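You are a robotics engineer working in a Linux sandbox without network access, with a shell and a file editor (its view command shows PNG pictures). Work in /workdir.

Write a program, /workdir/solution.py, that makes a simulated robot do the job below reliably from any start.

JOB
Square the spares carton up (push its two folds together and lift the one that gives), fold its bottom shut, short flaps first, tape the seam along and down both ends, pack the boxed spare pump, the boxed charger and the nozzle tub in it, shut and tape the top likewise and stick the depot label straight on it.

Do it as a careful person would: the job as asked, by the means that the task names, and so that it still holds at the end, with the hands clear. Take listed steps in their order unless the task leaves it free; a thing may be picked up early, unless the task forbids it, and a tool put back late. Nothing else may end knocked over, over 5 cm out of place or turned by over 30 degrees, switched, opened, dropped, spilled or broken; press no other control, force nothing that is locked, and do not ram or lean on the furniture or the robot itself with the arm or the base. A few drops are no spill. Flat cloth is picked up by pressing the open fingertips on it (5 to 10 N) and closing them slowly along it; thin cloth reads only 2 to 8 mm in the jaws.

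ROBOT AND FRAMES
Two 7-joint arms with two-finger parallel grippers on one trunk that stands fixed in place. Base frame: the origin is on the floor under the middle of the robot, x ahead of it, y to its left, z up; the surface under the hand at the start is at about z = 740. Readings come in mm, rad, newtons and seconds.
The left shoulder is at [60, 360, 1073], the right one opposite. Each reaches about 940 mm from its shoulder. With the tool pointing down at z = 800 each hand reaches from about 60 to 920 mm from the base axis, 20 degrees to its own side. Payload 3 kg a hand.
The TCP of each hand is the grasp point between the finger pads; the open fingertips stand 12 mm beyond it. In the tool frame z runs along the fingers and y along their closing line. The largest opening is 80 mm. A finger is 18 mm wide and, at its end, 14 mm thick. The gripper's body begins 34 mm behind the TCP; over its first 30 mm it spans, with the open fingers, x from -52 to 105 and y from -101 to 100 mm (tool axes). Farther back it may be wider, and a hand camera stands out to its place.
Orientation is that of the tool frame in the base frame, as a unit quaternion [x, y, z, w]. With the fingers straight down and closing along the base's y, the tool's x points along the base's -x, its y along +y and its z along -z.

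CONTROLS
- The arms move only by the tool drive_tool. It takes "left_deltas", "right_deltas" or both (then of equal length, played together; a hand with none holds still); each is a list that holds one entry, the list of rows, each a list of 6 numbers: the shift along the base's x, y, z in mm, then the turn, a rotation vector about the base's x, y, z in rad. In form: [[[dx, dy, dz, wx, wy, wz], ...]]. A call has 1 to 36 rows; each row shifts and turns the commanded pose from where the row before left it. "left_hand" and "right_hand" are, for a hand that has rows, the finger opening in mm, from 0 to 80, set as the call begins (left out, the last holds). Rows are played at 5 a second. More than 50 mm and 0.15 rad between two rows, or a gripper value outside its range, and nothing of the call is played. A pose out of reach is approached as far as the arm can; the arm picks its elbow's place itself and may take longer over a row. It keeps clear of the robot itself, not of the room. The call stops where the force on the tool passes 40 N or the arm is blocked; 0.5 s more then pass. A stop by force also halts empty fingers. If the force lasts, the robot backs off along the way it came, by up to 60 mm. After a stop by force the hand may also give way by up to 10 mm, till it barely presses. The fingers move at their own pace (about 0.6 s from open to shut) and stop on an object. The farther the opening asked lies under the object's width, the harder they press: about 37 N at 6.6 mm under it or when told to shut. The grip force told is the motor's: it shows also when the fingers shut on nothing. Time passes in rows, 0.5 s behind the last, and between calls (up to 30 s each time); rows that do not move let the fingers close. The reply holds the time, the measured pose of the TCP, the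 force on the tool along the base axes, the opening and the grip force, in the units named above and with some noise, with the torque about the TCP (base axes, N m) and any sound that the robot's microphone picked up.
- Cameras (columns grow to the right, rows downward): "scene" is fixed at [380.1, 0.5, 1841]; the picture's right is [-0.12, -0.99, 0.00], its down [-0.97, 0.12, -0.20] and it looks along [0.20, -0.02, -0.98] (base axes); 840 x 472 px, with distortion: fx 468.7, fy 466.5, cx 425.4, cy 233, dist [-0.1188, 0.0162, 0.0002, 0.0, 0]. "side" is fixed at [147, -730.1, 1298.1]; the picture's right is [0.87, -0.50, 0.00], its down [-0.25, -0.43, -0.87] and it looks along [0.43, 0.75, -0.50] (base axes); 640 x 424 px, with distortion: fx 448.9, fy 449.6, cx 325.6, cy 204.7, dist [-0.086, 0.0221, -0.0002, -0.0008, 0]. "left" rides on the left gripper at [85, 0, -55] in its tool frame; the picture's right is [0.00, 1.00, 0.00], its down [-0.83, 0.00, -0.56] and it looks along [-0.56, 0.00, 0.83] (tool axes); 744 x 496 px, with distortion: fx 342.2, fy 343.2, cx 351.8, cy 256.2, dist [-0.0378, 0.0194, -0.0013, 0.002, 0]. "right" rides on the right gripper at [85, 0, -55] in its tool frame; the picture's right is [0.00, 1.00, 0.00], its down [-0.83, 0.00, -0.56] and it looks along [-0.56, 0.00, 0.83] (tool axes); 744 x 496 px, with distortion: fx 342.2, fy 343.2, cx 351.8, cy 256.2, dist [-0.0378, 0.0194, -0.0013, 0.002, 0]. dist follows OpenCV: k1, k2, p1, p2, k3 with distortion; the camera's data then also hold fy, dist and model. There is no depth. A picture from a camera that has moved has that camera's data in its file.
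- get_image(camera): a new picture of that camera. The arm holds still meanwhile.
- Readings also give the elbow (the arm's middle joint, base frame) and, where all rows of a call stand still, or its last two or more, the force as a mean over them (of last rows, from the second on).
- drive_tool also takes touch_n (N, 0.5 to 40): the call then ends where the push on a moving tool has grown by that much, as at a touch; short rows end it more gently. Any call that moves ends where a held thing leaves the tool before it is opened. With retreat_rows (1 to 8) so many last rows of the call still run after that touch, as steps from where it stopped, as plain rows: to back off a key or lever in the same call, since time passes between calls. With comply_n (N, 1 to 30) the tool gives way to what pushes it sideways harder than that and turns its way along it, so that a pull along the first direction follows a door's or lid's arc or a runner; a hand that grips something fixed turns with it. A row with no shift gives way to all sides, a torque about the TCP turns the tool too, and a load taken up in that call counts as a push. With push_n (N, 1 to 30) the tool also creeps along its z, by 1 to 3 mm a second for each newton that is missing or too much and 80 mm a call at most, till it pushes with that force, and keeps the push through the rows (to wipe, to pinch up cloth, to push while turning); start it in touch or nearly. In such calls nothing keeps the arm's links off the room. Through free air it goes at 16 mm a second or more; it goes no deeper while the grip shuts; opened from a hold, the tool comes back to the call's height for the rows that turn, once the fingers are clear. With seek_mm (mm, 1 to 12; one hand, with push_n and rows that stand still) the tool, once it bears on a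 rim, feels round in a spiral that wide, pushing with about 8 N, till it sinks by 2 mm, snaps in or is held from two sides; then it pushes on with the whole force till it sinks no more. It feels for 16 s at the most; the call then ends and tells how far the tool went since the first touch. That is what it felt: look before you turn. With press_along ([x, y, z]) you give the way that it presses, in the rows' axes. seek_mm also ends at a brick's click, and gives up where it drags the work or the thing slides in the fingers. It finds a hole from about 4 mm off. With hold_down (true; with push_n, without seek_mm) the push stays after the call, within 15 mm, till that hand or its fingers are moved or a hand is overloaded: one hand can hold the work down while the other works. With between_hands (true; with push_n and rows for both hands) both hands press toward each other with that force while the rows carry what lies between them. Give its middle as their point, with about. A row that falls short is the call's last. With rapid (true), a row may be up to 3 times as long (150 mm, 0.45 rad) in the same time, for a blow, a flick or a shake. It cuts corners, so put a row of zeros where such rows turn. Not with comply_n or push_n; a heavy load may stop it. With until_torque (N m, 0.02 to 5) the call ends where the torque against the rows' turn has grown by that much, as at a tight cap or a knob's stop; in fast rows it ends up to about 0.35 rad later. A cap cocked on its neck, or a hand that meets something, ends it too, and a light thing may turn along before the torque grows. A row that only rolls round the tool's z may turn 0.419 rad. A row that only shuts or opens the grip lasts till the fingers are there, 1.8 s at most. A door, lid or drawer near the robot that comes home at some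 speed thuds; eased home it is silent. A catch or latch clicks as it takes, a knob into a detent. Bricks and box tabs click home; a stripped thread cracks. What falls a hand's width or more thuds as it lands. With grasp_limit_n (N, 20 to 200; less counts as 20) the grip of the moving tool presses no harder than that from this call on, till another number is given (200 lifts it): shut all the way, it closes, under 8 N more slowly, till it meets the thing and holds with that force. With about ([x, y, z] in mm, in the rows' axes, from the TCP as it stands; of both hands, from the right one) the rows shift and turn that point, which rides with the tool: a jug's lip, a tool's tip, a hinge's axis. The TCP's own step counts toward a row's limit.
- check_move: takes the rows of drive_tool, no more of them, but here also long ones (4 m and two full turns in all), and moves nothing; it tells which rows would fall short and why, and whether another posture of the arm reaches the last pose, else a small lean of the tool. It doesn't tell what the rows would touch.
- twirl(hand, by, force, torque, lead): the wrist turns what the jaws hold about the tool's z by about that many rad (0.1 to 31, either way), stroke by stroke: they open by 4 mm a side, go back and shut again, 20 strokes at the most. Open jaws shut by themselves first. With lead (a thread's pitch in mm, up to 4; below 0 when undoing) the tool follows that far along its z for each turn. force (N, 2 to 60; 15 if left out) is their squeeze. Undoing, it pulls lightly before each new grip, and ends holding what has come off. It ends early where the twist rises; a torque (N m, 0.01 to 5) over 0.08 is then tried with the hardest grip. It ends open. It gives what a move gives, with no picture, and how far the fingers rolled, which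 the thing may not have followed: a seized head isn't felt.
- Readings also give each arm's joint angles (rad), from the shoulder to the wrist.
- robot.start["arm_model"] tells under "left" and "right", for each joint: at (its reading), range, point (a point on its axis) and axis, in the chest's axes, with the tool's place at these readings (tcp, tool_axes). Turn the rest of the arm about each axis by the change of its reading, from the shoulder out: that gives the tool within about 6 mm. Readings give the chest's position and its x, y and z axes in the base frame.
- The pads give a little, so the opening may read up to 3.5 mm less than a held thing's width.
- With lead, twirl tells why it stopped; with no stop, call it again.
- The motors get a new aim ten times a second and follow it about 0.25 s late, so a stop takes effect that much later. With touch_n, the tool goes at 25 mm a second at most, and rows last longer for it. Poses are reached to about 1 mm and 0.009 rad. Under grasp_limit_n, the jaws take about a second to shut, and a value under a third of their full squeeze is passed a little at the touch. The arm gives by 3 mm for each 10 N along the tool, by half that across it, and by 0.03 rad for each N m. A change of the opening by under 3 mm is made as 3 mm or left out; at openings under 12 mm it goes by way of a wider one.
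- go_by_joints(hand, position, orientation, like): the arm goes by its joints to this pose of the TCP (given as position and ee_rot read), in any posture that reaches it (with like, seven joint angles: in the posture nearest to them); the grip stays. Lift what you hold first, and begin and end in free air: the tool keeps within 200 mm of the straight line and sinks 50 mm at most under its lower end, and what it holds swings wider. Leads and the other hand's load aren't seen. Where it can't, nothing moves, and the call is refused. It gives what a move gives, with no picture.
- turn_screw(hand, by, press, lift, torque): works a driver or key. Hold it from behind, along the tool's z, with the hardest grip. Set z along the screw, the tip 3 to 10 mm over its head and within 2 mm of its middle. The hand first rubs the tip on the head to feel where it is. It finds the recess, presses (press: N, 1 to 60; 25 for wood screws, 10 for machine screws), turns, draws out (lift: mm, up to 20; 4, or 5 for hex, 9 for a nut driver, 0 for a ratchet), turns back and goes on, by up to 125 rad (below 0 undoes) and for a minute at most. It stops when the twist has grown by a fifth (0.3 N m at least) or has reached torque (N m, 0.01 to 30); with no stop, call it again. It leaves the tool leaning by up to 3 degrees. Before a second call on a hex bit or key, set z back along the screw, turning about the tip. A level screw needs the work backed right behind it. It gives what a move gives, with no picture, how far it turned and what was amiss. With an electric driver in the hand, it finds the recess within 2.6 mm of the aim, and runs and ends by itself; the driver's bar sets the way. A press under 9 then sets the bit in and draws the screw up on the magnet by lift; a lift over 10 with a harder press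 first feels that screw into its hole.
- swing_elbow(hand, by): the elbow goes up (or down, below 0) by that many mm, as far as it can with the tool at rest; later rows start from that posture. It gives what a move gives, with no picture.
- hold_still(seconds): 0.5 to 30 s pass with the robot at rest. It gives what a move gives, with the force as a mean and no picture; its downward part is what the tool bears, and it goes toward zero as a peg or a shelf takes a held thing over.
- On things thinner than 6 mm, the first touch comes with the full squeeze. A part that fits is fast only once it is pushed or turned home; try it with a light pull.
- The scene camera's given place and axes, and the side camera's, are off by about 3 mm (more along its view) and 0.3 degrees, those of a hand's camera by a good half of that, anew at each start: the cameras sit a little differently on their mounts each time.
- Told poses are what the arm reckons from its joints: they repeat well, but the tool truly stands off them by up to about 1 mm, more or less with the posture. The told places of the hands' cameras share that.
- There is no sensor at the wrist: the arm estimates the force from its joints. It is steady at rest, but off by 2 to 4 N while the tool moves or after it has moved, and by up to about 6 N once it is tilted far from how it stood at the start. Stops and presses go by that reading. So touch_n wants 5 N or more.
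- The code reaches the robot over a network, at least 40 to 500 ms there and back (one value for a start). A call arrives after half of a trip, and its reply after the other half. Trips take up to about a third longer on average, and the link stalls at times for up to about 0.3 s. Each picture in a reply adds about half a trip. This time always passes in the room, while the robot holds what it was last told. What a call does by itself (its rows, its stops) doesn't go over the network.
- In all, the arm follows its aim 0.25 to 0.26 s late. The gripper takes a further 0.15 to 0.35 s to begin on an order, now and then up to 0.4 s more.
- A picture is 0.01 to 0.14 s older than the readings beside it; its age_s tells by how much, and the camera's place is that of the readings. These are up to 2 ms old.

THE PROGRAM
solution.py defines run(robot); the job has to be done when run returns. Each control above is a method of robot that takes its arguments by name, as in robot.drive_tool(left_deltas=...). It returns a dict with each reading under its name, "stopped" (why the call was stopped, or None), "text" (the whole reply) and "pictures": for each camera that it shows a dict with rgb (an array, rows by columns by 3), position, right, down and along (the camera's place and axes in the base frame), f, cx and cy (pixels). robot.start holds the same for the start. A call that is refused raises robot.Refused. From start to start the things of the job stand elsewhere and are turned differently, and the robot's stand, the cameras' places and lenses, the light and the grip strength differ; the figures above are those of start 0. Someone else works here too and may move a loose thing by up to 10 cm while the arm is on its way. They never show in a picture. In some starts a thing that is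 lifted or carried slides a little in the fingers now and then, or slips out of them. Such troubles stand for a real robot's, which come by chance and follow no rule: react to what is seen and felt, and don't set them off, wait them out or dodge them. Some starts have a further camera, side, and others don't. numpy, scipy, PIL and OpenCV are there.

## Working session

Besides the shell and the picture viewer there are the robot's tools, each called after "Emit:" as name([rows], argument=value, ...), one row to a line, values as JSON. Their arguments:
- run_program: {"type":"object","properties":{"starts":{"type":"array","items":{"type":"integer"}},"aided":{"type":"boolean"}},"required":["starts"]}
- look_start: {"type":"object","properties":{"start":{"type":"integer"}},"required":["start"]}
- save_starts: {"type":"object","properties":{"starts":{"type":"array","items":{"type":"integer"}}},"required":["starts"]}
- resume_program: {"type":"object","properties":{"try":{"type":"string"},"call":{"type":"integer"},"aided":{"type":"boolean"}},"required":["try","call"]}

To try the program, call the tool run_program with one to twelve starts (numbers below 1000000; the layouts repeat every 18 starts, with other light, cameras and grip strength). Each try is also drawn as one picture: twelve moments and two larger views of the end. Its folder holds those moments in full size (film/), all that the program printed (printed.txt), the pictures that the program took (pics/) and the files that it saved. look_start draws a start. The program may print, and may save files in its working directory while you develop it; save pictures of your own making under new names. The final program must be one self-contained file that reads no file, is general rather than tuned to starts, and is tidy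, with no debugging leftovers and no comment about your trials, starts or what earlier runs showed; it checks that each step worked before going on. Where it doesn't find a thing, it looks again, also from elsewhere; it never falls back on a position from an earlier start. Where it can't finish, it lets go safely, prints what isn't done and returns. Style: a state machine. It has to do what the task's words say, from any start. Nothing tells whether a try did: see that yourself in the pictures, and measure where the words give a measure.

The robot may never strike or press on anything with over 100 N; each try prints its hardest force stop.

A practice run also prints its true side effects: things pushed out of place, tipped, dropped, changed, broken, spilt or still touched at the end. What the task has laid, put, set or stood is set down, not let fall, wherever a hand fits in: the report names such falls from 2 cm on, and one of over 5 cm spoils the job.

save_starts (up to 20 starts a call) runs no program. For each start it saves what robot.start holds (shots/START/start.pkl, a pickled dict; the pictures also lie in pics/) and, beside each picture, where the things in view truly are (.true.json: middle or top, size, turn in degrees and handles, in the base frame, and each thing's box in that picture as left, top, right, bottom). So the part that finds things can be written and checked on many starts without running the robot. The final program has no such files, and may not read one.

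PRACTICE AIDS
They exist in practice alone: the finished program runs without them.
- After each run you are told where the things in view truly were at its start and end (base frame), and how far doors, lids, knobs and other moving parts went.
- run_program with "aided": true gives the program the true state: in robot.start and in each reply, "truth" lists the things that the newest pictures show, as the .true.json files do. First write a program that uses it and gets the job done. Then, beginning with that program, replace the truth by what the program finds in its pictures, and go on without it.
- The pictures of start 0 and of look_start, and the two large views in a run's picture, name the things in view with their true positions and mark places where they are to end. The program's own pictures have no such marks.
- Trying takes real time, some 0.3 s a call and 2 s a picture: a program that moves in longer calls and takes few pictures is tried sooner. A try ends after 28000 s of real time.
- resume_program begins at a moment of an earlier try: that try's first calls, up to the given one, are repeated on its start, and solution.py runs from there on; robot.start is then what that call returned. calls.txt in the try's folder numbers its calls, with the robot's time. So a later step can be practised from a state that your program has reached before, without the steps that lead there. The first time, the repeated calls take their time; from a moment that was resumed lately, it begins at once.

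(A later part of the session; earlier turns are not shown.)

```bash
cd /workdir && sed -n 1,430p src/p5_job.py
```

```text
# ---------------------------------------------------------------- the job

class State(Enum):
    SURVEY = auto()
    ARRANGE = auto()
    FETCH_TUB = auto()
    SQUARE_UP = auto()
    STAND_UP = auto()
    PLACE = auto()
    FOLD = auto()
    TAKE_GUN = auto()
    TAPE = auto()
    RETURN_GUN = auto()
    RESTORE_GUN = auto()
    CHECK_TAPE = auto()
    TURN_OVER = auto()
    PACK = auto()
    REPACK = auto()
    TAKE_LABEL = auto()
    STICK_LABEL = auto()
    CHECK_LABEL = auto()
    RECOVER = auto()
    GIVE_UP = auto()
    DONE = auto()


STEPS = (("square the carton up", State.SQUARE_UP), ("fold the bottom", State.FOLD),
         ("tape the bottom", State.TAKE_GUN), ("turn the carton over", State.TURN_OVER),
         *((f"pack the {name}", State.PACK) for name in ITEMS),
         ("fold the top", State.FOLD), ("tape the top", State.TAKE_GUN),
         ("stick the label on", State.TAKE_LABEL))
ATTEMPTS = 4
OPEN_FLAPS, TENTED_FLAPS, SHUT_FLAPS = (0, 0, 0), (87, 48, 48), (90, 90, 90)
STOWAGE = {"pump": (1, 10, 24), "charger": (-1, 8, 22), "tub": (0, 0, 0)}  # end, lean, offset
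LABEL_OFFSET = 43
VIEWPOINTS = ((585, 0, 510), (620, 90, 430), (510, -80, 480), (640, 30, 370))


def first(findings):
    return next(filter(None, findings), None)


def sag(a):
    """Pressed on an end wall, the gun turns in the fingers and its roller sinks by this much."""
    return max(128 - abs(a), 0)


class Job:
    """Each state is the method of its name: it acts, checks, and returns the next state."""

    def __init__(self, robot):
        self.arms = Arms(robot)
        self.things = {}
        self.edge = None
        self.carton = None
        self.shear = 2.0
        self.rim = None
        self.flaps = OPEN_FLAPS
        self.gun_home = None
        self.taken = None
        self.to_do = list(STEPS)
        self.setbacks = Counter()

    def finish(self):
        """Tick off the step at hand."""
        del self.to_do[0]
        self.setbacks.clear()

    def after_trouble(self, state, trouble):
        print(f"Trouble in {state.name}: {trouble}")
        self.setbacks[state] += 1
        return State.RECOVER if self.setbacks[state] < ATTEMPTS else State.GIVE_UP

    # ---- looking

    def look(self):
        return [self.arms.look(hand) for hand in HANDS]

    def overviews(self):
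        """Pairs of views of the whole table, each from another place."""
        for x, dy, height in VIEWPOINTS:
            for hand, y in zip(HANDS, (130, -370)):
                self.arms.travel(hand, survey_pose(x, y + dy, height), POSTURE_DOWN)
            yield self.look()

    def search(self, name):
        for views in self.overviews():
            spot = find_thing(name, views, self.things[name], 350)
            if spot:
                self.things[name] = spot
                return
        raise Trouble(f"the {name} is nowhere to be seen")

    def approach(self, name, plan, hover):
        """Hover over a thing until it is seen to lie where the planned grasp expects it."""
        for _ in range(4):
            expected = self.things[name]
            grasp = plan(expected)
            self.check_room(grasp.hand, grasp.pose)
            hover(grasp)
            spot = find_thing(name, [self.arms.look(grasp.hand)], expected, 110)
            if spot is None:
                self.raise_hand(grasp.hand)
                self.search(name)
                continue
            twist = wrap(spot.yaw - expected.yaw, 360 if name == "gun" else 180)
            self.things[name] = spot = replace(spot, yaw=expected.yaw + twist)
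            if spot.distance(expected) < 10 and abs(twist) < 6 and spot.roll == expected.roll:
                return replace(grasp, pose=carried(grasp.pose, expected, spot))
            self.raise_hand(grasp.hand)
        raise Trouble(f"the {name} is not seen well enough to be taken")

    def check_room(self, hand, pose):
        if self.rim and standing_block(self.carton, self.rim + 40).gap(arm_balls(hand, pose, 76)) < 0:
            raise Trouble("the carton stands in the way")

    def sight_lying(self):
        self.arms.move(*fold_poses(self.carton, 20, 150 + 170 * sin(self.shear)),
                       left_hand=80, right_hand=80)
        found = fit_lying(self.look(), self.carton, self.shear)
        if found is None:
            self.raise_hands()
            found = first(find_lying(views, self.carton) for views in self.overviews())
            if found:
                self.carton, self.shear = found
            raise Trouble("the carton does not lie where it did")
        self.carton, self.shear = found

    def watch_pose(self, hand):
        return end_pose(hand, self.carton, 250, self.rim + 150 + 50 * cos(self.flaps[1]))

    def sight_standing(self):
        """Measure the standing carton from both ends; gives the views."""
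        for _ in range(3):
            for hand in HANDS:
                self.arms.travel(hand, self.watch_pose(hand), POSTURE_AT_END[hand])
            self.arms.move(**self.arms.aim, left_hand=80, right_hand=80)
            views, expected = self.look(), self.carton
            found = fit_standing(views, expected, self.rim, self.flaps)
            if found and found[0].distance(expected) < 25:
                self.carton, self.flaps = found
                return views
            found = found or first(fit_standing(views, expected, self.rim, self.flaps)
                                   for views in self.overviews())
            if found is None:
                break
            self.carton, self.flaps = found
        raise Trouble("the standing carton is not in sight")

    def check_unmoved(self, hand):
        found = fit_standing([self.arms.look(hand)], self.carton, self.rim, self.flaps)
        if found is None or found[0].distance(self.carton) > 15:
            raise Trouble("the carton has moved")

    def raise_hand(self, hand, over_rim=160):
        place, axes = self.arms.aim[hand]
        rise = max(TABLE + (self.rim or 100) + over_rim - place[2], 0)
        self.arms.move_one(hand, (place + UP * rise, axes))

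    def raise_hands(self):
        for hand in HANDS:
            self.raise_hand(hand)

    def park(self, hand):
        self.arms.travel(hand, survey_pose(440, -450 * SIDE[hand]), POSTURE_DOWN)

    # ---- after a trouble

    def holds(self, name):
        return name in self.arms.held.values()

    def clear_hands(self):
        """Let go of all but the gun and the label, and take the hands off the carton and up."""
        arms, spot = self.arms, self.carton or Spot(600, -100, -90)
        for hand in HANDS:
            with suppress(Trouble):
                if arms.width(hand) > 15 and arms.held.get(hand) != "gun":
                    arms.grip(hand, min(arms.width(hand) + 20, 80))
        with suppress(Trouble):
            arms.move(*[shifted(pose, spot.u * 30 * np.sign(spot.to_own(pose[0])[0])
                                * (pose[1][2, 2] > -0.6)) for pose in map(arms.pose, HANDS)], step=8)
        for hand in HANDS:
            with suppress(Trouble):
                if arms.held.get(hand) != "gun":
                    self.raise_hand(hand)

    def recover(self):
        """Get clear, see where the carton and a lost thing are, and take the job up again."""
        self.clear_hands()
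        if self.arms.held:
            return State.RETURN_GUN if self.holds("gun") else State.STICK_LABEL
        for hand in HANDS:
            self.park(hand)
        self.arms.move(**self.arms.aim, left_hand=80, right_hand=80)
        if self.rim is None:
            return State.ARRANGE if "board" in self.things else State.SURVEY
        if self.taken == "gun":
            self.search("gun")
        self.sight_standing()
        return State.REPACK if self.taken in ITEMS else State.PLACE

    def give_up(self):
        self.clear_hands()
        if self.holds("gun"):
            with suppress(Trouble):
                self.return_gun()
        for hand in HANDS:
            with suppress(Trouble):
                self.park(hand)
        print("Not done: " + ", ".join(words for words, _ in self.to_do))
        return State.DONE

    # ---- making room

    def survey(self):
        wanted = {"label": Spot(720, 130), "pump": Spot(600, 170), "charger": Spot(600, 200),
                  "gun": Spot(650, -520), "tub": Spot(750, -180)}
        for views in self.overviews():
            self.edge = self.edge or find_table_edge(views)
            if self.carton is None:
                self.carton, self.shear = find_lying(views, Spot(620, -150)) or (None, 2.0)
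            for name in wanted.keys() - self.things.keys():
                spot = find_thing(name, views, wanted[name], 300)
                if spot:
                    self.things[name] = spot
            if self.edge and self.carton and len(self.things) == len(wanted):
                self.things["board"] = Spot(max(self.edge + 465, self.things["tub"].x + 45), -200)
                return State.ARRANGE
        raise Trouble("not all things of the job are in sight")

    def arrange(self):
        """Slide the flat carton square to the robot, to where both folds are free."""
        def press(spot, height):
            return top_pose("left", spot, -20, height), top_pose("right", spot, 255, height + 1)

        self.sight_lying()
        if self.shear > 8:
            return State.SQUARE_UP
        path = plan_flat(self.things, self.edge, self.carton)
        self.arms.move_both([press(self.carton, 120), press(self.carton, 25)])
        self.arms.move(*press(self.carton, 4), step=5)
        self.arms.move_both([press(spot, 4) for spot in path], step=10, swing=0.03)
        self.carton = path[-1]
        self.arms.move(*press(self.carton, 120))
        self.sight_lying()
        if self.carton.distance(path[-1]) > 15 or abs(self.carton.yaw - path[-1].yaw) > 5:
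            raise Trouble("the flat carton did not follow the fingers")
        return State.FETCH_TUB

    def fetch_tub(self):
        """Draw the tub nearer if it stands too far off to be lifted into the carton."""
        arms = self.arms
        early = self.rim is None
        carton = plan_standing(self.things, self.edge, LOW_RIM) if early else self.carton
        others = blocks_of(self.things, ["tub"])
        later = others + [standing_block(carton, LOW_RIM + FLAP)]
        now = others + [flat_block(self.carton)] if early else later
        if plan_grasp("tub", self.things["tub"], later).gap < 15:
            def over(pose):
                return shifted(pose, UP * 50 - pose[1][:, 2] * 70)

            def hover(grasp):
                self.park(HANDS[grasp.hand == "left"])
                high = shifted(grasp.pose, unit(SHOULDER[grasp.hand] - grasp.pose[0]) * 200 + UP * 170)
                arms.travel(grasp.hand, high, POSTURE_FLIPPED)
                arms.move_one(grasp.hand, over(grasp.pose), 72)

            self.raise_hands()
            grasp = self.approach("tub", lambda spot: plan_far_grasp(spot, now), hover)
            hand, tub = grasp.hand, self.things["tub"]
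            goal = plan_tub_spot(tub, later, now)
            if goal is None:
                raise Trouble("there is no room to stand the tub")
            arms.move_one(hand, grasp.pose, step=12)
            arms.take(hand, "tub", limit=20)
            end = shifted(grasp.pose, goal.at() - tub.at())
            arms.move_one(hand, [shifted(grasp.pose, UP * 3), shifted(end, UP * 3), end], step=12)
            self.things["tub"] = goal
            arms.grip(hand, 72)
            arms.move_one(hand, over(end), step=20)
            self.things["tub"] = find_tub([arms.look(hand)], goal, 200) or goal
            arms.move_one(hand, shifted(over(end), UP * 130 - AHEAD * 80))
            self.park(hand)
        return State.SQUARE_UP if early else State.PACK

    # ---- squaring up

    def square_up(self):
        self.sight_lying()
        if self.shear < 8:
            self.push_folds()
            self.sight_lying()
            if self.shear < 6:
                raise Trouble("no fold gave")
        if self.shear < 48:
            self.lift_fold()
            self.sight_lying()
        if self.shear < 48:
            raise Trouble("the carton fell flat again")
        return State.STAND_UP

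    def push_folds(self):
        """Push the two folds together and raise the one that gives, until it stays ajar."""
        arms, spot = self.arms, self.carton

        def raised(shear):
            return (backstop_pose(spot, shear),
                    top_pose("right", spot, 116 + 170 * cos(shear) + 3 * sin(shear),
                             170 * sin(shear) - 3, lean=-12, corner=-9))

        arms.move_both([fold_poses(spot, 9, 120), fold_poses(spot, 9, 20)],
                       left_hand=40, right_hand=40)
        arms.move_both([fold_poses(spot, 9, 2), fold_poses(spot, -12, 2),
                        fold_poses(spot, -12, 2, lift=10)], step=4)
        arms.move_both([raised(shear) for shear in (15, 25, 35, 45, 55, 62)], step=10)
        arms.move_both([raised(shear) for shear in (55, 45, 35, 25, 12)], step=15)
        arms.move(right=shifted(raised(12)[1], spot.u * 15))
        self.shear = 12.0

    def lift_fold(self):
        """Swing the open fold up past square, so that the carton springs back less."""
        arms, spot, start = self.arms, self.carton, self.shear
        arms.move(backstop_pose(spot, start, 3, 60), straddle_pose(spot, start, 15, 70),
                  left_hand=40, right_hand=80)
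        arms.move(backstop_pose(spot, start, 3), straddle_pose(spot, start, 15, 6), step=15)
        arms.move_both([(backstop_pose(spot, shear), straddle_pose(
            spot, shear, *(vec(-5, 6) * np.interp(shear, (60, 80), (1, 0)))))
            for shear in np.linspace(start, 90, 10)], step=9)
        arms.move(right=straddle_pose(spot, 90, 0, -7), step=4)
        arms.move(left=[top_pose("left", spot, a, height)
                        for a, height in ((-185, 60), (-220, 120), (-350, 280))])
        arms.move(right=[straddle_pose(spot, shear, 0, -6) for shear in range(95, 126, 5)], step=10)
        arms.move(right=[straddle_pose(spot, shear, 0, -4 if shear > 75 else 5)
                         for shear in range(120, 54, -5)], step=15)
        arms.move(right=[straddle_pose(spot, 55, 40, 30), straddle_pose(spot, 55, 50, 110)], step=15)
        self.shear = 58.0

    def stand_up(self):
        """Squeeze the carton square between the hands and stand it on its top flaps."""
        arms, spot = self.arms, self.carton
        goal = plan_standing(self.things, self.edge, TALL_RIM)
        for hand, pose in zip(HANDS, sheared_clamp(spot, self.shear, 80, 170)):
            arms.travel(hand, pose, (*POSTURE_AT_END[hand][:6], -0.2))
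        arms.move_both([sheared_clamp(spot, self.shear, 35, 60), sheared_clamp(spot, self.shear, 20)],
                       left_hand=44, right_hand=44)
        arms.move_both([sheared_clamp(spot, shear, 1) for shear in np.linspace(self.shear, 90, 6)],
                       step=8)
        arms.move(*sheared_clamp(spot, 90, -6), step=3)
        self.check_squeeze()
        start, end = spot.moved(0, -4), goal.moved(0, 45.5)
        with arms.carrying():
            arms.move(*sheared_clamp(spot, 90, -6, 72), step=15)
            arms.move_both([clamp_poses(start.toward(end, k), 208, 90 * k - 45, HALF_LENGTH - 6, 14)
                            for k in np.linspace(0, 1, 25)])
            arms.move(*stood_clamp(goal, -6, 14), step=12)
            arms.move(*stood_clamp(goal, -6), step=3)
        self.carton, self.rim = goal, TALL_RIM
        self.finish()
        arms.move(*stood_clamp(goal, 10), step=3)
        arms.move_both([stood_clamp(goal, 18, 40), stood_clamp(goal, 90, 200)])
        self.sight_standing()
        return State.PLACE

    def check_squeeze(self):
        squeeze = (self.arms.force("right") - self.arms.force("left")) @ self.carton.u / 2
        if squeeze < 4:
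            raise Trouble("the carton is not felt between the hands")

    def place(self):
        """Shift the standing carton between the hands if the next work needs it elsewhere."""
        arms, spot, height = self.arms, self.carton, self.rim - 26
        goal = plan_standing(self.things, self.edge, self.rim, spot)
        if goal != spot:
            arms.move_both([turning_clamp(spot, height + up, 0, gap)
                            for up, gap in ((170, 80), (40, 18), (0, 12))],
                           step=25, left_hand=64, right_hand=64)
            arms.move(*turning_clamp(spot, height, 0, -7.5), step=4)
            self.check_squeeze()
            arms.move_both([turning_clamp(spot.toward(goal, k), height + 7, 0, -7.5)
                            for k in np.linspace(0, 1, 9)], step=8)
            self.carton = goal
            arms.move_both([turning_clamp(goal, height, 0, gap) for gap in (-7.5, 8)], step=3)
            arms.move_both([turning_clamp(goal, height + up, 0, gap)
                            for up, gap in ((40, 18), (170, 80))], step=20)
            self.sight_standing()
        return State.RESTORE_GUN if self.taken == "gun" else self.to_do[0][1]

    # ---- folding

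    def fold(self):
        """Fold the short flaps in and the long ones over them; they spring up to a low tent."""
        arms, spot, hinge = self.arms, self.carton, self.rim - 3

        def at_end(hand, out, height, b=0):
            return end_pose(hand, spot, out, hinge + height, b)

        def on_short(angle):
            return [at_end(hand, 122 - 32 * sin(angle) + 2 * cos(angle),
                           32 * cos(angle) + 2 * sin(angle)) for hand in HANDS]

        def across_short(a, b, height):
            return pose_with(spot.at(a, b, hinge + height),
                             frame(-UP * cos(20) - spot.v * sin(20), -spot.v), (-9, 0, 12))

        def long_edge(angle):
            return 87 - FLAP * sin(angle), 1 + FLAP * cos(angle) + 2 * sin(angle) + sin(2 * angle)

        def on_near(angle, lift=0):
            b, height = long_edge(angle)
            return at_end("left", 102, height + lift, -b - 4)

        def on_far(angle, lift=0):
            b, height = long_edge(angle)
            return pose_with(spot.at(30, b, hinge + height + lift), frame(-UP, -spot.v), (0, 0, 12))

        all_open = bool(max(self.flaps[1:]) < 25)
        if all_open:
            arms.move(*[at_end(hand, 150, 32) for hand in HANDS], left_hand=60, right_hand=60)
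            arms.move_both([on_short(angle) for angle in range(0, 106, 15)], step=5)
            arms.move(right=[at_end("right", 110, 35), at_end("right", 170, 120),
                             across_short(30, 5, 130)], right_hand=80)
            arms.move(right=across_short(20, 5, 60), step=15)
            arms.move(right=[across_short(8, 7, 35), across_short(0, 18, 2)], step=8)
        off_short = [at_end("left", 110, 15), at_end("left", 150, 40)] * all_open
        arms.move(left=off_short + [at_end("left", 150, 105, -90), on_near(0, 14)],
                  left_hand=0, step=20)
        arms.move(left=[on_near(angle) for angle in range(0, 91, 9)], step=7)
        arms.move(right=[across_short(0, 15, 20)] * all_open
                  + [across_short(30, 10, 115), on_far(0, 18)], step=20)
        arms.move(right=[on_far(angle) for angle in range(0, 46, 9)], step=7)
```

```bash
cd /workdir && sed -n 430,830p src/p5_job.py
```

```text
        arms.move(right=[on_far(angle) for angle in range(0, 46, 9)], step=7)
        arms.move(left=[on_near(70), on_near(50), on_near(40, 25), at_end("left", 200, 150)], step=15)
        arms.move(right=[on_far(angle) for angle in range(54, 91, 9)], step=7)
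        arms.move(right=[on_far(70), on_far(50), on_far(40, 25), on_far(40, 120)], step=15)
        self.flaps = TENTED_FLAPS
        self.sight_standing()
        if min(self.flaps[1:]) < 30:
            raise Trouble("a long flap is still open")
        self.finish()
        return State.PLACE

    # ---- taping

    def take_gun(self):
        arms = self.arms

        def hover(grasp):
            arms.travel("right", shifted(grasp.pose, UP * 300), POSTURE_OVER_GUN)
            arms.move(right=shifted(grasp.pose, UP * 120), right_hand=80)

        pose = self.approach("gun", lambda spot: Grasp("right", gun_grasp(spot)), hover).pose
        self.gun_home = self.things["gun"]
        self.check_room("right", shifted(pose, LEFTWARD * 50))
        arms.move(right=shifted(pose, UP * 50), right_hand=50)
        arms.move(right=pose, step=12)
        arms.take("right", "gun")
        self.taken = "gun"
        arms.move(right=shifted(pose, UP * 20), step=5)
        arms.move(right=gun_route(self.gun_home, self.carton), step=20)
        return State.TAPE

    def roller(self, a, height, slant):
        return taping_pose(self.carton, a, self.rim + 3 + height, slant)

    def tape(self):
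        """Lay one strip: up the right end, along the seam and down the left end."""
        arms, spot, top = self.arms, self.carton, self.rim + 3
        tail = 56 if self.rim == TALL_RIM else 46
        self.check_unmoved("left")
        holding = [top_pose("left", spot, a, top + height, 11, corner=9)
                   for a, height in ((-450, 250), (-250, 140), (-110, 110), (-95, 60), (-95, -8))]
        arms.travel("left", shifted(holding[1], UP * 30), (*POSTURE_DOWN[:6], -0.8))
        try:
            arms.move(left=holding[2:4], left_hand=80)
            arms.move(left=holding[4], step=12)
            self.begin_strip(tail)
        finally:
            arms.move(left=holding[3::-1], step=25)
        arms.move(right=[self.roller(a, 7, slant) for a, slant in (
            (0, 160), (-60, 146), (-108, 130), (-112, 115))], step=10, swing=0.05)
        arms.call("swing_elbow", hand="right", by=400)
        crossing = [crossed_pose(spot, a, b, top + height, lean) for a, b, height, lean in (
            (-520, 0, 250, 8), (-400, 45, 250, 8), (-150, 60, 240, 8), (0, 20, 160, 8),
            (0, 0, 20, -8), (0, 0, -11, -8))]
        with arms.carrying():
            arms.move(left=crossing[1:5], step=25)
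        try:
            arms.move(left=crossing[5], step=5)
            self.end_strip(tail)
        finally:
            with suppress(Trouble):
                arms.move(right=self.roller(-195, -tail, 125), step=10)
            arms.move(left=crossing[4::-1], step=25)
        return State.RETURN_GUN

    def begin_strip(self, tail):
        """Press the tape's end on the right wall and roll it up over the edge."""
        arms, roller = self.arms, self.roller
        arms.move(right=[roller(190, 20 - tail, 185), roller(160, -tail, 212), roller(142, -tail, 212)],
                  step=20, swing=0.06)
        wall = self.press_roller(lambda a: roller(a, sag(a) - tail, 212), 142, -1)
        arms.move(right=roller(wall, -22, 212), step=4)
        arms.move(right=roller(wall, -6, 195), step=4, swing=0.04)
        arms.move(right=[roller(wall - 2, 2, 190), roller(wall - 8, 7, 185), roller(105, 7, 174)],
                  step=3, swing=0.04)
        arms.move(right=[roller(90, 7, 167), roller(65, 7, 167)], step=6, swing=0.04)

    def end_strip(self, tail):
        """Roll the tape down the left wall and tip the blade into it until it snaps."""
        arms, roller = self.arms, self.roller
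        self.flaps = SHUT_FLAPS
        arms.move(right=[roller(-128, 8, 115), roller(-142, 8, 115), roller(-144, -16, 118)], step=5)
        wall = self.press_roller(lambda a: roller(a, -16, 118), -144, 1)
        arms.move(right=roller(wall, sag(wall) - tail - 2, 118), step=3)
        arms.heard = ""
        with suppress(Stopped):
            for slant in range(136, 149, 4):
                arms.move(right=roller(wall - 2, sag(wall) - tail - 2, slant), swing=0.05)
                if "snap" in arms.heard:
                    break

    def press_roller(self, pose_at, a, way):
        """Advance the roller along the carton until it presses on the wall; gives where."""
        arms = self.arms
        arms.pause()
        rest, width = arms.force("right"), arms.width("right")
        for _ in range(18):
            a += 2.5 * way
            arms.move(right=[pose_at(a)] * 3)
            push = (rest - arms.force("right")) @ self.carton.u * way
            if push + 2.5 * (arms.width("right") - width) > 9:
                return a
        raise Trouble("the roller does not meet the carton")

    def return_gun(self):
        """Bring the gun back over the carton and lay it where it lay."""
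        arms, pose = self.arms, gun_grasp(self.gun_home)
        if not self.holds("gun"):
            raise Dropped("the gun is no longer in the hand")
        route = gun_route(self.gun_home, self.carton) + [
            self.roller(*stage) for stage in ((210, 50, 185), (110, 60, 178), (0, 70, 171),
                                              (-100, 80, 160), (-195, 40, 130))]
        nearest = np.argmin([arms.distance("right", stage) for stage in route])
        arms.move(right=route[nearest::-1] + [shifted(pose, UP * 30)], step=25)
        with suppress(Stopped):
            arms.move(right=pose, step=6)
        arms.grip("right", 50)
        self.taken = None
        arms.move(right=shifted(pose, UP * 300))
        return State.CHECK_TAPE

    def check_tape(self):
        views = self.sight_standing()
        if min(self.flaps[1:]) < 70 or tape_cover(views, self.carton, self.rim).min() < 0.3:
            raise Trouble("no strip runs along the seam and down both ends yet")
        self.finish()
        return State.PLACE

    # ---- a fallen gun

    def restore_gun(self):
        """Bring the fallen gun back to its place, the right side up."""
        arms, home = self.arms, self.gun_home
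        blocks = blocks_of(self.things, ["gun"]) + [standing_block(self.carton, self.rim + 40)]

        def goal_for(spot):
            twist = np.clip(wrap(home.yaw - spot.yaw), -100, 100)
            return replace(home, yaw=spot.yaw + twist, roll=spot.roll)

        for _ in range(6):
            grasp = self.approach("gun", lambda spot: plan_gun_shift(spot, goal_for(spot), blocks),
                                  lambda grasp: self.hover(grasp, 170))
            spot = self.things["gun"]
            if spot.roll % 180:
                self.topple_gun(downward(grasp.yaw))
                continue
            self.shift_gun(grasp.pose, goal_for(spot))
            if abs(wrap(self.things["gun"].yaw - home.yaw)) < 1:
                if spot.roll == 0:
                    self.things["gun"], self.taken = home, None
                    return State.CHECK_TAPE
                self.flip_gun()
        raise Trouble("the gun does not come to lie in its place")

    def topple_gun(self, axes):
        """Push the gun that stands on its edge over onto its side plate."""
        spot = self.things["gun"]
        way = np.sign(spot.roll)
        self.arms.move(right=[(spot.at(35, way * b, height), axes) for b, height in (
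            (-58, 170), (-58, 100), (25, 100), (0, 200))], right_hand=0, step=10)
        self.things["gun"] = spot.moved(0, way * 70)

    def shift_gun(self, pose, goal):
        arms, spot = self.arms, self.things["gun"]
        lift = 60 if self.carton.to_own(spot.at())[0] > HALF_LENGTH else self.rim + 110
        way = [carried(pose, spot, end) for end in (spot, replace(goal, yaw=spot.yaw), goal)]
        arms.move(right=[shifted(pose, UP * 50), pose], right_hand=60, step=15)
        with self.handling_gun():
            arms.move(right=[shifted(stage, UP * lift) for stage in way] + way[-1:], step=12)
        self.things["gun"] = goal
        arms.move(right=shifted(way[-1], UP * 250))

    def flip_gun(self):
        """Hang the gun up by its handle's end, twist it round and lay it down again."""
        arms, spot = self.arms, self.things["gun"]
        goal = Spot(self.edge + 135, spot.y, spot.yaw)
        rise = [(spot.at(150 * k * k - 135, 15.5, 26 + 294 * sin(90 * k)),
                 downward(spot.yaw + 180, 50 - 50 * k)) for k in np.linspace(0, 1, 7)]
        twist = [(rise[-1][0], downward(spot.yaw + yaw)) for yaw in (120, 60, 0)]
        descent = [(goal.at(205 - 340 * sin(angle), -15.5, 28 + 282 * cos(angle)),
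                    downward(spot.yaw, np.interp(angle, (40, 90), (-52, -25))))
                   for angle in range(10, 91, 10)]
        over = shifted(rise[0], UP * 60)
        arms.travel("right", shifted(over, UP * 170 + AHEAD * 60), POSTURE_FLIPPED)
        arms.move(right=[over, rise[0]], right_hand=70, step=15)
        with self.handling_gun():
            arms.move(right=rise + twist + descent, step=15)
        self.things["gun"] = goal
        arms.move(right=shifted(descent[-1], UP * 250))

    @contextmanager
    def handling_gun(self):
        """Hold the fallen gun for this block only; after a trouble it is laid back first."""
        self.arms.take("right", "gun")
        try:
            with self.arms.carrying():
                yield
        finally:
            self.arms.grip("right", 60)

    # ---- packing

    def turn_over(self):
        """Take the carton between the hands, turn it upright and set it down."""
        arms, spot = self.arms, self.carton
        goal = plan_standing(self.things, self.edge, LOW_RIM)
        arms.move_both([turning_clamp(spot, 270, roll, 70) for roll in range(0, -181, -15)],
                       swing=0.1, left_hand=64, right_hand=64)
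        arms.move_both([turning_clamp(spot, height, -180, gap) for height, gap in ((180, 18), (111, 12))],
                       step=25)
        arms.move(*turning_clamp(spot, 111, -180, -7.5), step=4)
        self.check_squeeze()
        with arms.carrying():
            arms.move(*turning_clamp(spot, 185, -180, -7.5), step=15)
            arms.move_both([turning_clamp(spot.toward(goal, k), 185, 180 * k - 180, -7.5)
                            for k in np.linspace(0, 1, 49)])
            arms.move(*turning_clamp(goal, 91, 0, -7.5), step=12)
        with suppress(Stopped):
            arms.move(*turning_clamp(goal, 77, 0, -7.5), step=3)
        self.carton, self.rim, self.flaps = goal, LOW_RIM, OPEN_FLAPS
        self.finish()
        arms.move(*turning_clamp(goal, 77, 0, 8), step=3)
        arms.move_both([turning_clamp(goal, 110, 0, 18), turning_clamp(goal, 250, 0, 90)], step=20)
        self.sight_standing()
        return State.PLACE

    def hover(self, grasp, height):
        """Bring the open hand over a thing, with the other one out of its way."""
        self.park(HANDS[grasp.hand == "left"])
        self.arms.travel(grasp.hand, shifted(grasp.pose, UP * (height + 100)),
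                         (*POSTURE_DOWN[:6], -np.radians(grasp.yaw) * SIDE[grasp.hand]))
        self.arms.move_one(grasp.hand, shifted(grasp.pose, UP * height), 76)

    def inside(self, a, height, lean=0):
        return inside_pose(self.carton, a, height, lean)

    def pack(self):
        """Lift the next item over the open flaps and stow it."""
        arms, name = self.arms, first(item for item in ITEMS if item in self.things)
        blocks = blocks_of(self.things, [name]) + [standing_block(self.carton, LOW_RIM + FLAP)]
        if name == "tub" and plan_grasp(name, self.things[name], blocks).gap < 4:
            return State.FETCH_TUB
        for _ in range(3):
            grasp = self.approach(name, lambda spot: plan_grasp(name, spot, blocks),
                                  lambda grasp: self.hover(grasp, 110))
            if leeway(blocks, grasp.hand, grasp.pose, 76) > 2:
                break
            self.push_free(name, grasp, blocks)
        else:
            raise Trouble(f"there is no room to take the {name}")
        hand = grasp.hand
        arms.move_one(hand, [shifted(grasp.pose, UP * 50), grasp.pose], step=15)
        arms.take(hand, name, limit=20)
        self.taken = name
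        start, end = Spot(*grasp.pose[0][:2], grasp.yaw), self.carton.moved(0, 17, 90)
        carry = [start.toward(end, k) for k in np.linspace(0, 1, 7)[1:]]
        with arms.carrying():
            arms.move_one(hand, (start.at(height=OVER_FLAPS), grasp.pose[1]), step=20)
            arms.move_one(hand, [(spot.at(height=OVER_FLAPS), downward(spot.yaw, 8)) for spot in carry])
            self.check_unmoved(hand)
            self.set_down(hand, name)
        return self.stow(hand, name)

    def push_free(self, name, grasp, blocks):
        start, end, goal = plan_push(name, self.things[name], grasp, blocks, self.edge)
        self.raise_hand(grasp.hand)
        if start.gap < 0:
            raise Trouble(f"there is no room to push the {name} free")
        self.hover(start, 110)
        self.arms.grip(grasp.hand, 0)
        self.arms.move_one(grasp.hand, [start.pose, end.pose], step=10)
        self.things[name] = goal
        self.arms.move_one(grasp.hand, shifted(end.pose, unit(start.pose[0] - end.pose[0]) * 10))
        self.raise_hand(grasp.hand)

    def set_down(self, hand, name):
        side, tip, offset = STOWAGE[name]
        _, width, height = BOXES[name]
        floor = height - 1.5 + width / 2 * sin(tip)
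        self.arms.move_one(hand, self.inside(0, floor + 25), step=15)
        self.arms.move_one(hand, self.inside(side * offset, floor + 12, side * tip), step=6, swing=0.05)
        self.arms.move_one(hand, self.inside(side * offset, floor + 1, side * tip), step=3)

    def stow(self, hand, name):
        """Let go of an item in the carton and push it to its end, to leave room for the next."""
        arms, inside = self.arms, self.inside
        side, tip, offset = STOWAGE[name]
        _, width, height = BOXES[name]
        arms.grip(hand, width + 14)
        arms.move_one(hand, inside(side * (offset - 6), height + 32, side * tip), step=8)
        if side:
            arms.move_one(hand, inside(-24 * side, height + 32, -10 * side), 0, step=8, swing=0.05)
            arms.move_one(hand, [inside(-24 * side, height, -10 * side),
                                 inside(10 * side, height - 4)], step=5, swing=0.04)
            for opening in (30, 55, 78):
                arms.move_one(hand, arms.aim[hand], opening)
        arms.move_one(hand, [inside(0, 80), inside(0, OVER_FLAPS)], 76, step=18)
        if find_inside(arms.look(hand), name, self.carton) is None:
            raise Trouble(f"the {name} is not seen in the carton")
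        return self.packed(name)

    def packed(self, name):
        del self.things[name]
        self.taken = None
        self.finish()
        self.sight_standing()
        return State.PLACE

    def repack(self):
        """Look for a lost item in the carton first; if it is there, stow it properly."""
        arms, inside, name = self.arms, self.inside, self.taken
        self.park("left")
        arms.travel("right", inside(0, OVER_FLAPS + 30), POSTURE_DOWN)
        spot = find_inside(arms.look("right"), name, self.carton)
        if spot is None:
            self.search(name)
            self.taken = None
            self.sight_standing()
            return State.PLACE
        if abs(spot.x) > 48:
            return self.packed(name)
        height, a = BOXES[name][2], np.clip(spot.x, -24, 24)
        lean = np.interp(a, (-24, -14, 14, 24), (-10, 0, 0, 10))
        arms.move(right=[inside(0, height + 45), inside(a, height + 25, lean)], right_hand=80, step=15)
        arms.move(right=inside(a, height + abs(lean) / 2, lean), step=4)
        arms.take("right", name, limit=20)
        self.set_down("right", name)
        return self.stow("right", name)

    # ---- labelling

    def take_label(self):
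        """Pinch the end of the label that stands out of the feeder and peel it off."""
        arms = self.arms

        def hover(_):
            spot = self.things["label"]
            poses = [(spot.at(-10 - 2.5 * k, 0, 170), downward(spot.yaw, 10 - k)) for k in range(0, 31, 5)]
            pose = first(pose for pose in poses if spare_reach("left", pose) > 20) or poses[-1]
            arms.travel("left", shifted(pose, UP * 100 - AHEAD * 60), POSTURE_DOWN)
            arms.move(left=pose, left_hand=80)

        self.approach("label", lambda spot: Grasp("left", label_pinch(spot)), hover)
        spot = self.things["label"]
        arms.move(left=[label_pinch(spot, 50, 140), label_pinch(spot, 36, 40)], left_hand=50)
        arms.move(left=[label_pinch(spot, 36), label_pinch(spot)], step=8)
        arms.grip("left", 14)
        arms.grip("left", 0)
        arms.move(left=label_pinch(spot, 15, 60), step=5)
        arms.move(left=label_pinch(spot, 15, 190), step=15)
        return State.STICK_LABEL

    def stick_label(self):
        """Lay the label on the far flap, free end first, and hold it down while letting go."""
        arms, spot, top = self.arms, self.carton, self.rim + 3

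        def laying(a, height, dip):
            return pinch_pose(spot, a, top + height, dip, LABEL_OFFSET)

        def dabbing(a, height):
            return top_pose("right", spot, a, top + height, 25, LABEL_OFFSET, corner=9)

        arms.move(left=[laying(-7, 170, 40), laying(-7, 110, 40)], step=25)
        arms.look("right")
        arms.move(left=[laying(63 - 111 * cos(slope), 111 * sin(slope), 40) for slope in (51, 40, 30)]
                  + [laying(-41, 35, 45), laying(-44, 28, 48)], step=5, swing=0.04)
        arms.move(right=[dabbing(120, 120), dabbing(42, 20)], right_hand=30)
        arms.move(right=dabbing(42, -5), step=4)
        arms.grip("left", 10)
        arms.move(left=[laying(-54, 29, 50), laying(-80, 35, 52)], step=4)
        arms.move(left=laying(-250, 150, 52))
        arms.move(right=[dabbing(a, height) for a in (42, 20, 0, -25, -48)
                         for height in (10, -5, -5, 10)], step=6)
        arms.move(right=dabbing(120, 150))
        return State.CHECK_LABEL

    def check_label(self):
        views = self.sight_standing()
        label = find_thing("label", views, self.carton, 40, self.rim + 3)
        if label is None or abs(wrap(label.yaw - self.carton.yaw, 180)) > 8:
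            print("The label is not seen straight on the carton")
            return State.GIVE_UP
        self.finish()
        return State.DONE


def run(robot):
    job, state = Job(robot), State.SURVEY
    while state is not State.DONE:
        try:
            state = getattr(job, state.name.lower())()
        except Trouble as trouble:
            state = job.after_trouble(state, trouble)
```

```bash
cd /workdir && cat src/tail.py build.py rp.py vw.py lg.sh ctx.sh forces.py mock_extra.py
```

```text
# ================= development tail (not part of the final program)
import sys, pickle, base64, time, traceback, builtins
np.set_printoptions(precision=1, suppress=True, linewidth=220)
_log = open("log.txt", "w")
def _p(*a): builtins.print(*a, file=_log, flush=True)
_D = dict(n=CFG.get("call", 0), T={}, fresh=set(), states=[])
def _I(v): return "(" + ",".join("%d" % round(float(a)) for a in v) + ")"
def _upd(r):
    _D["fresh"] = set()
    for t in r.get("truth", []): _D["T"][t["name"]] = t; _D["fresh"].add(t["name"])
def _truth():
    T, F = _D["T"], _D["fresh"]; o = []
    if "spares carton" in F: t = T["spares carton"]; o.append("C%s y%d t%d" % (_I(t["centre"]), t["yaw"], t["tilt"]))
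    o += ["".join(w[0] for w in n.split()[2:]) + "=%d" % t["now"] for n, t in sorted(T.items())
          if "now" in t and n in F and ("left wall" in n or ("flap" in n and abs(t["now"]) > 3))]
    return " ".join(o)
def _where():
    f = sys._getframe(2)
    while f and not isinstance(f.f_locals.get("self"), Job) and f.f_code.co_name != "experiment": f = f.f_back
    return "%s:%d" % (f.f_code.co_name, f.f_lineno - f.f_code.co_firstlineno) if f else "?"
class _Robot:
    def __init__(s, r): s.r = r; s.Refused = r.Refused; s.start = r.start; _upd(r.start)
    def __getattr__(s, name):
        def f(**kw):
            r = getattr(s.r, name)(**kw); _upd(r)
            _D["n"] += 1
            if name == "get_image": _D["pic"] = r["pictures"][kw["camera"]]
            if name in ("get_image", "check_move"): return r
            o = ["#%d %.0fs %s" % (_D["n"], r["time"], _where())]
            for h in HANDS:
                o.append("%s%s f%s w%.1f" % (h[0].upper(), _I(r[h + "_position"]), _I(r[h + "_contact_force"]), r[h + "_gripper_width"]))
            if "red tape gun" in _D["fresh"] and 15 < r["right_gripper_width"] < 36:
                o.append("g" + _I((vec(*_D["T"]["red tape gun"]["centre"]) - r["right_position"]) @ Rotation.from_quat(r["right_ee_rot"]).as_matrix() @ GUN_GRIP[1].T + GUN_GRIP[0]))
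            o += [l for l in r["text"].splitlines() if "heard" in l]
            _p(*o, "|", _truth(), "| q", *[np.round(r[h + "_joint angles"], 2).tolist() for h in HANDS], "|", *[
                "%s%s y%d t%d" % (n.split()[-1], _I(t["centre"]), t["yaw"], t.get("tilt", 0)) for n, t in _D["T"].items() if n in _D["fresh"] and n.split()[-1] in ("gun", "pump", "charger", "tub", "label")])
            if r["stopped"]: _p("!STOP", r["stopped"][:150])
            return r
        return f
_look = Arms.look
def _look2(self, hand):
    v = _look(self, hand); p = dict(_D["pic"]); p["position"] = v.place
    p["rgb"] = cv2.imencode(".jpg", np.ascontiguousarray(p["rgb"], np.uint8), [cv2.IMWRITE_JPEG_QUALITY, 93])[1]; p["clear"] = cv2.imencode(".png", v.clear)[1]
    p["pose"] = self.pose(hand); p["width"] = self.width(hand)
    with open("views%d.pkl" % (_D["n"] // 100), "ab") as f: pickle.dump((_D["n"], hand, _where(), p), f)
    return v
Arms.look = _look2
def _show(v):
    if isinstance(v, Spot): return "S(%.1f,%.1f,%.1f%s)" % (v.x, v.y, v.yaw, " roll %d" % v.roll if v.roll else "")
    if isinstance(v, Grasp): return "G(%s %s gap %d yaw %d)" % (v.hand, _I(v.pose[0]), v.gap, v.yaw)
    if isinstance(v, (tuple, list)): return " ".join(_show(a) for a in v[-4:])
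    if isinstance(v, float): return "%.2f" % v
    return str(v).replace("\n", "")
def _trace(name):
    g = globals()[name]
    def f(*a, **k):
        t = time.process_time(); r = g(*a, **k)
        key = a[0] if isinstance(a[0], str) else "carton" if name.startswith("fi") and "gun" not in name else ""
        tr = [(_I(v["centre"]), v["yaw"], v.get("tilt")) for n, v in _D["T"].items() if n.split()[-1] == key]
        _p("  >%d" % _D["n"], name, key, _show(r), *tr, "%.1fs" % (time.process_time() - t)); return r
    globals()[name] = f
for _n in CFG["trace"]:
    if _n in globals(): _trace(_n)
def _enc(v):
    if isinstance(v, Spot): return ("__S", v.x, v.y, v.yaw, v.roll)
    if isinstance(v, State): return ("__E", v.name)
    if isinstance(v, Counter): return Counter({_enc(k): a for k, a in v.items()})
    if isinstance(v, dict): return {k: _enc(a) for k, a in v.items()}
    if isinstance(v, (list, tuple)): return type(v)(_enc(a) for a in v)
    return v
def _dec(v):
    if isinstance(v, tuple) and v and isinstance(v[0], str) and v[0] == "__S": return Spot(*v[1:])
    if isinstance(v, tuple) and v and isinstance(v[0], str) and v[0] == "__E": return State[v[1]]
    if isinstance(v, Counter): return Counter({_dec(k): a for k, a in v.items()})
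    if isinstance(v, dict): return {k: _dec(a) for k, a in v.items()}
    if isinstance(v, (list, tuple)): return type(v)(_dec(a) for a in v)
    return v
class _End(BaseException): pass
def _state(name):
    g = getattr(Job, name)
    def f(self):
        if CFG.get("state"):
            s = pickle.loads(base64.b64decode(CFG.pop("state")))
            self.__dict__.update(_dec(s["job"])); self.arms.aim = s["aim"]; self.arms.mount = s["mount"]
            if "experiment" in globals(): experiment(self); raise _End
            return State[CFG.get("goto") or s["name"].upper()]
        _D["states"].append(dict(name=name, n=_D["n"], job=pickle.loads(pickle.dumps(_enc({k: v for k, v in self.__dict__.items() if k != "arms"}))), aim=dict(self.arms.aim), mount=dict(self.arms.mount)))
        pickle.dump(_D["states"], open("states.pkl", "wb"))
        _p("==", len(_D["states"]) - 1, name, "call", _D["n"], "grip", self.arms.reply.get("right_grip_force"))
        if name == CFG.get("until") and len(_D["states"]) > 1: raise _End
        try: return g(self)
        except Trouble as e: _p("!TROUBLE", name, str(e)[:150]); raise
    setattr(Job, name, f)
for _s in State:
    if hasattr(Job, _s.name.lower()): _state(_s.name.lower())
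_run = run
def run(robot):
    try: _run(_Robot(robot))
    except _End: pass
    except Trouble as e: _p("!END", e)
    except Exception: _p("!CRASH", traceback.format_exc())
def chk(arms, hand, path):
    rows = []; a = arms.aim[hand]
    for b in path:
        rows.append(np.r_[b[0] - a[0], Rotation.from_matrix(b[1] @ a[1].T).as_rotvec()].tolist()); a = b
    return arms.robot.check_move(**{hand + "_deltas": [rows]})["text"][:260].replace("\n", " ")
#!/usr/bin/env python3
"""build.py [final] [from=RUN:INDEX] [until=state] [goto=STATE] [x=file]"""
import sys,glob,pickle,base64
A=dict(a.split('=') if '=' in a else (a,1) for a in sys.argv[1:])
src=''.join(open(f).read() for f in sorted(glob.glob('/workdir/src/p[1-9]_*.py')))
if 'final' not in A:
    C=dict(trace='find_thing fit_lying fit_standing plan_flat plan_standing plan_far_grasp plan_tub_spot mount_error find_table_edge fit_held_gun tape_cover find_inside plan_gun_shift plan_push'.split(),until=A.get('until'),goto=A.get('goto'))
    if 'from' in A:
        r,i=A['from'].split(':'); d=glob.glob('/workdir/runs/'+r+'*')[0]; s=pickle.load(open(d+'/states.pkl','rb'))[int(i)]
        C.update(call=s['n'],state=base64.b64encode(pickle.dumps(s)).decode()); print('resume',d.split('/')[-1],'call',s['n'],s['name'])
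    src+='\n\nCFG = %r\n'%C+open('/workdir/src/tail.py').read()
    if 'x' in A: src+=open(A['x']).read()
open('/workdir/solution.py','w').write(src); compile(src,'solution.py','exec')
def rp(name, *pairs):
    import glob
    p = glob.glob('/workdir/src/' + name + '*')[0]; s = open(p).read()
    for a, b in zip(pairs[::2], pairs[1::2]):
        if isinstance(a, tuple):
            i = s.index(a[0]); j = s.index(a[1], i) if a[1] else len(s); s = s[:i] + b + s[j:]
        else:
            assert s.count(a) == 1, (s.count(a), a); s = s.replace(a, b)
    open(p, 'w').write(s)
import sys,glob,pickle,time
exec(''.join(open(f).read() for f in sorted(glob.glob('/workdir/src/p[1-5]_*.py'))))
def raw(run):
    out={}
    for fn in sorted(glob.glob('/workdir/runs/'+run+'/views*.pkl')):
        f=open(fn,'rb')
        while True:
            try: n,h,w,p=pickle.load(f)
            except EOFError: break
            out[n]=dict(p,hand=h,where=w)
    return out
def mk(p):
    v=View(dict(p,rgb=cv2.imdecode(p['rgb'],1))); v.clear=cv2.imdecode(p['clear'],0); v.pose=p['pose']; return v
def V(run,n): return mk(raw(run)[n])
def states(run): return pickle.load(open('/workdir/runs/'+run+'/states.pkl','rb'))
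def show(vs,cols=3,scale=.6,out='/workdir/tmp/m.png'):
    ims=[cv2.resize((v if isinstance(v,np.ndarray) else v.rgb[:,:,::-1]).astype(np.uint8),None,fx=scale,fy=scale,interpolation=cv2.INTER_AREA) for v in vs]
    cols=min(cols,len(ims)); ims+=[ims[0]*0]*(-len(ims)%cols); cv2.imwrite(out,np.vstack([np.hstack(ims[i:i+cols]) for i in range(0,len(ims),cols)]))
if __name__=='__main__':
    R=raw(sys.argv[1]); show([mk(R[int(n)]) for n in sys.argv[2:]])
#!/bin/bash
# lg.sh RUNPREFIX [regex] [fields]: log lines
for d in runs/$1*; do echo "--- $d"; grep -E "${2:-^[^#]}" $d/log.txt | cut -d'|' -f${3:-1,2}; done
#!/bin/bash
# ctx.sh RUN PATTERN BEFORE HAND(L|R|B) [things regex]: compact context of a trouble
python3 - "$@" <<'P'
import sys,re,glob
run,pat,nb,h=sys.argv[1:5]; th=sys.argv[5] if sys.argv[5:] else 'NONE'
L=open(glob.glob('/workdir/runs/'+run+'*')[0]+'/log.txt').read().splitlines()
i=next(k for k,l in enumerate(L) if re.search(pat,l)); nb=int(nb)
for l in (L[max(0,i-nb):i+1] if nb>0 else L[i:i-nb]):
    if l[0]!='#': print(l[:170]); continue
    a,c,q,t=l.split('|'); qs=[x.replace(' ','') for x in re.findall(r'\[.*?\]',q)]
    if h=='L': a=re.sub(r'R\(.*? w[\d.]+','',a); qs=qs[:1]
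    if h=='R': a=re.sub(r'L\(.*? w[\d.]+','',a,count=1); qs=qs[1:]
    print(re.sub(' +',' ',' '.join([a]+qs*('q' in th)+[c]*('C' in th)+re.findall(r'(?:%s)\(.*? t\d+'%th,t))))
P
import sys,re,glob,collections,numpy as np
D=collections.defaultdict(list)
for p in sys.argv[1:]:
  for f in glob.glob('/workdir/runs/'+p+'*/log.txt'):
    low=''
    for l in open(f):
        if l.startswith('==') and ' pack ' in l: low='low'
        m=re.match(r'#\d+ \d+s (\S+) L\((.*?)\) f\((.*?)\).*? R\((.*?)\) f\((.*?)\)',l)
        if m:
            for h,g in(('L',3),('R',5)): D[m[1],low,h].append(np.linalg.norm(eval(m[g])))
for k,v in sorted(D.items()):
    if max(v)>17: print(*k,len(v),np.percentile(v,[0,50,100]).round())
G['find_inside']=lambda v,n,c: None if rnd.random()<pf*20 else S(rnd.uniform(-60,60),17,90)
_ft=G['find_thing']
def ft(n,v,m,sp,*a):
    r=_ft(n,v,m,sp,*a)
    if r and n=='gun' and sp==350: r=S(680,-600,rnd.uniform(-120,240),rnd.choice([0,180,90,-90]))
    return r
G['find_thing']=ft
```

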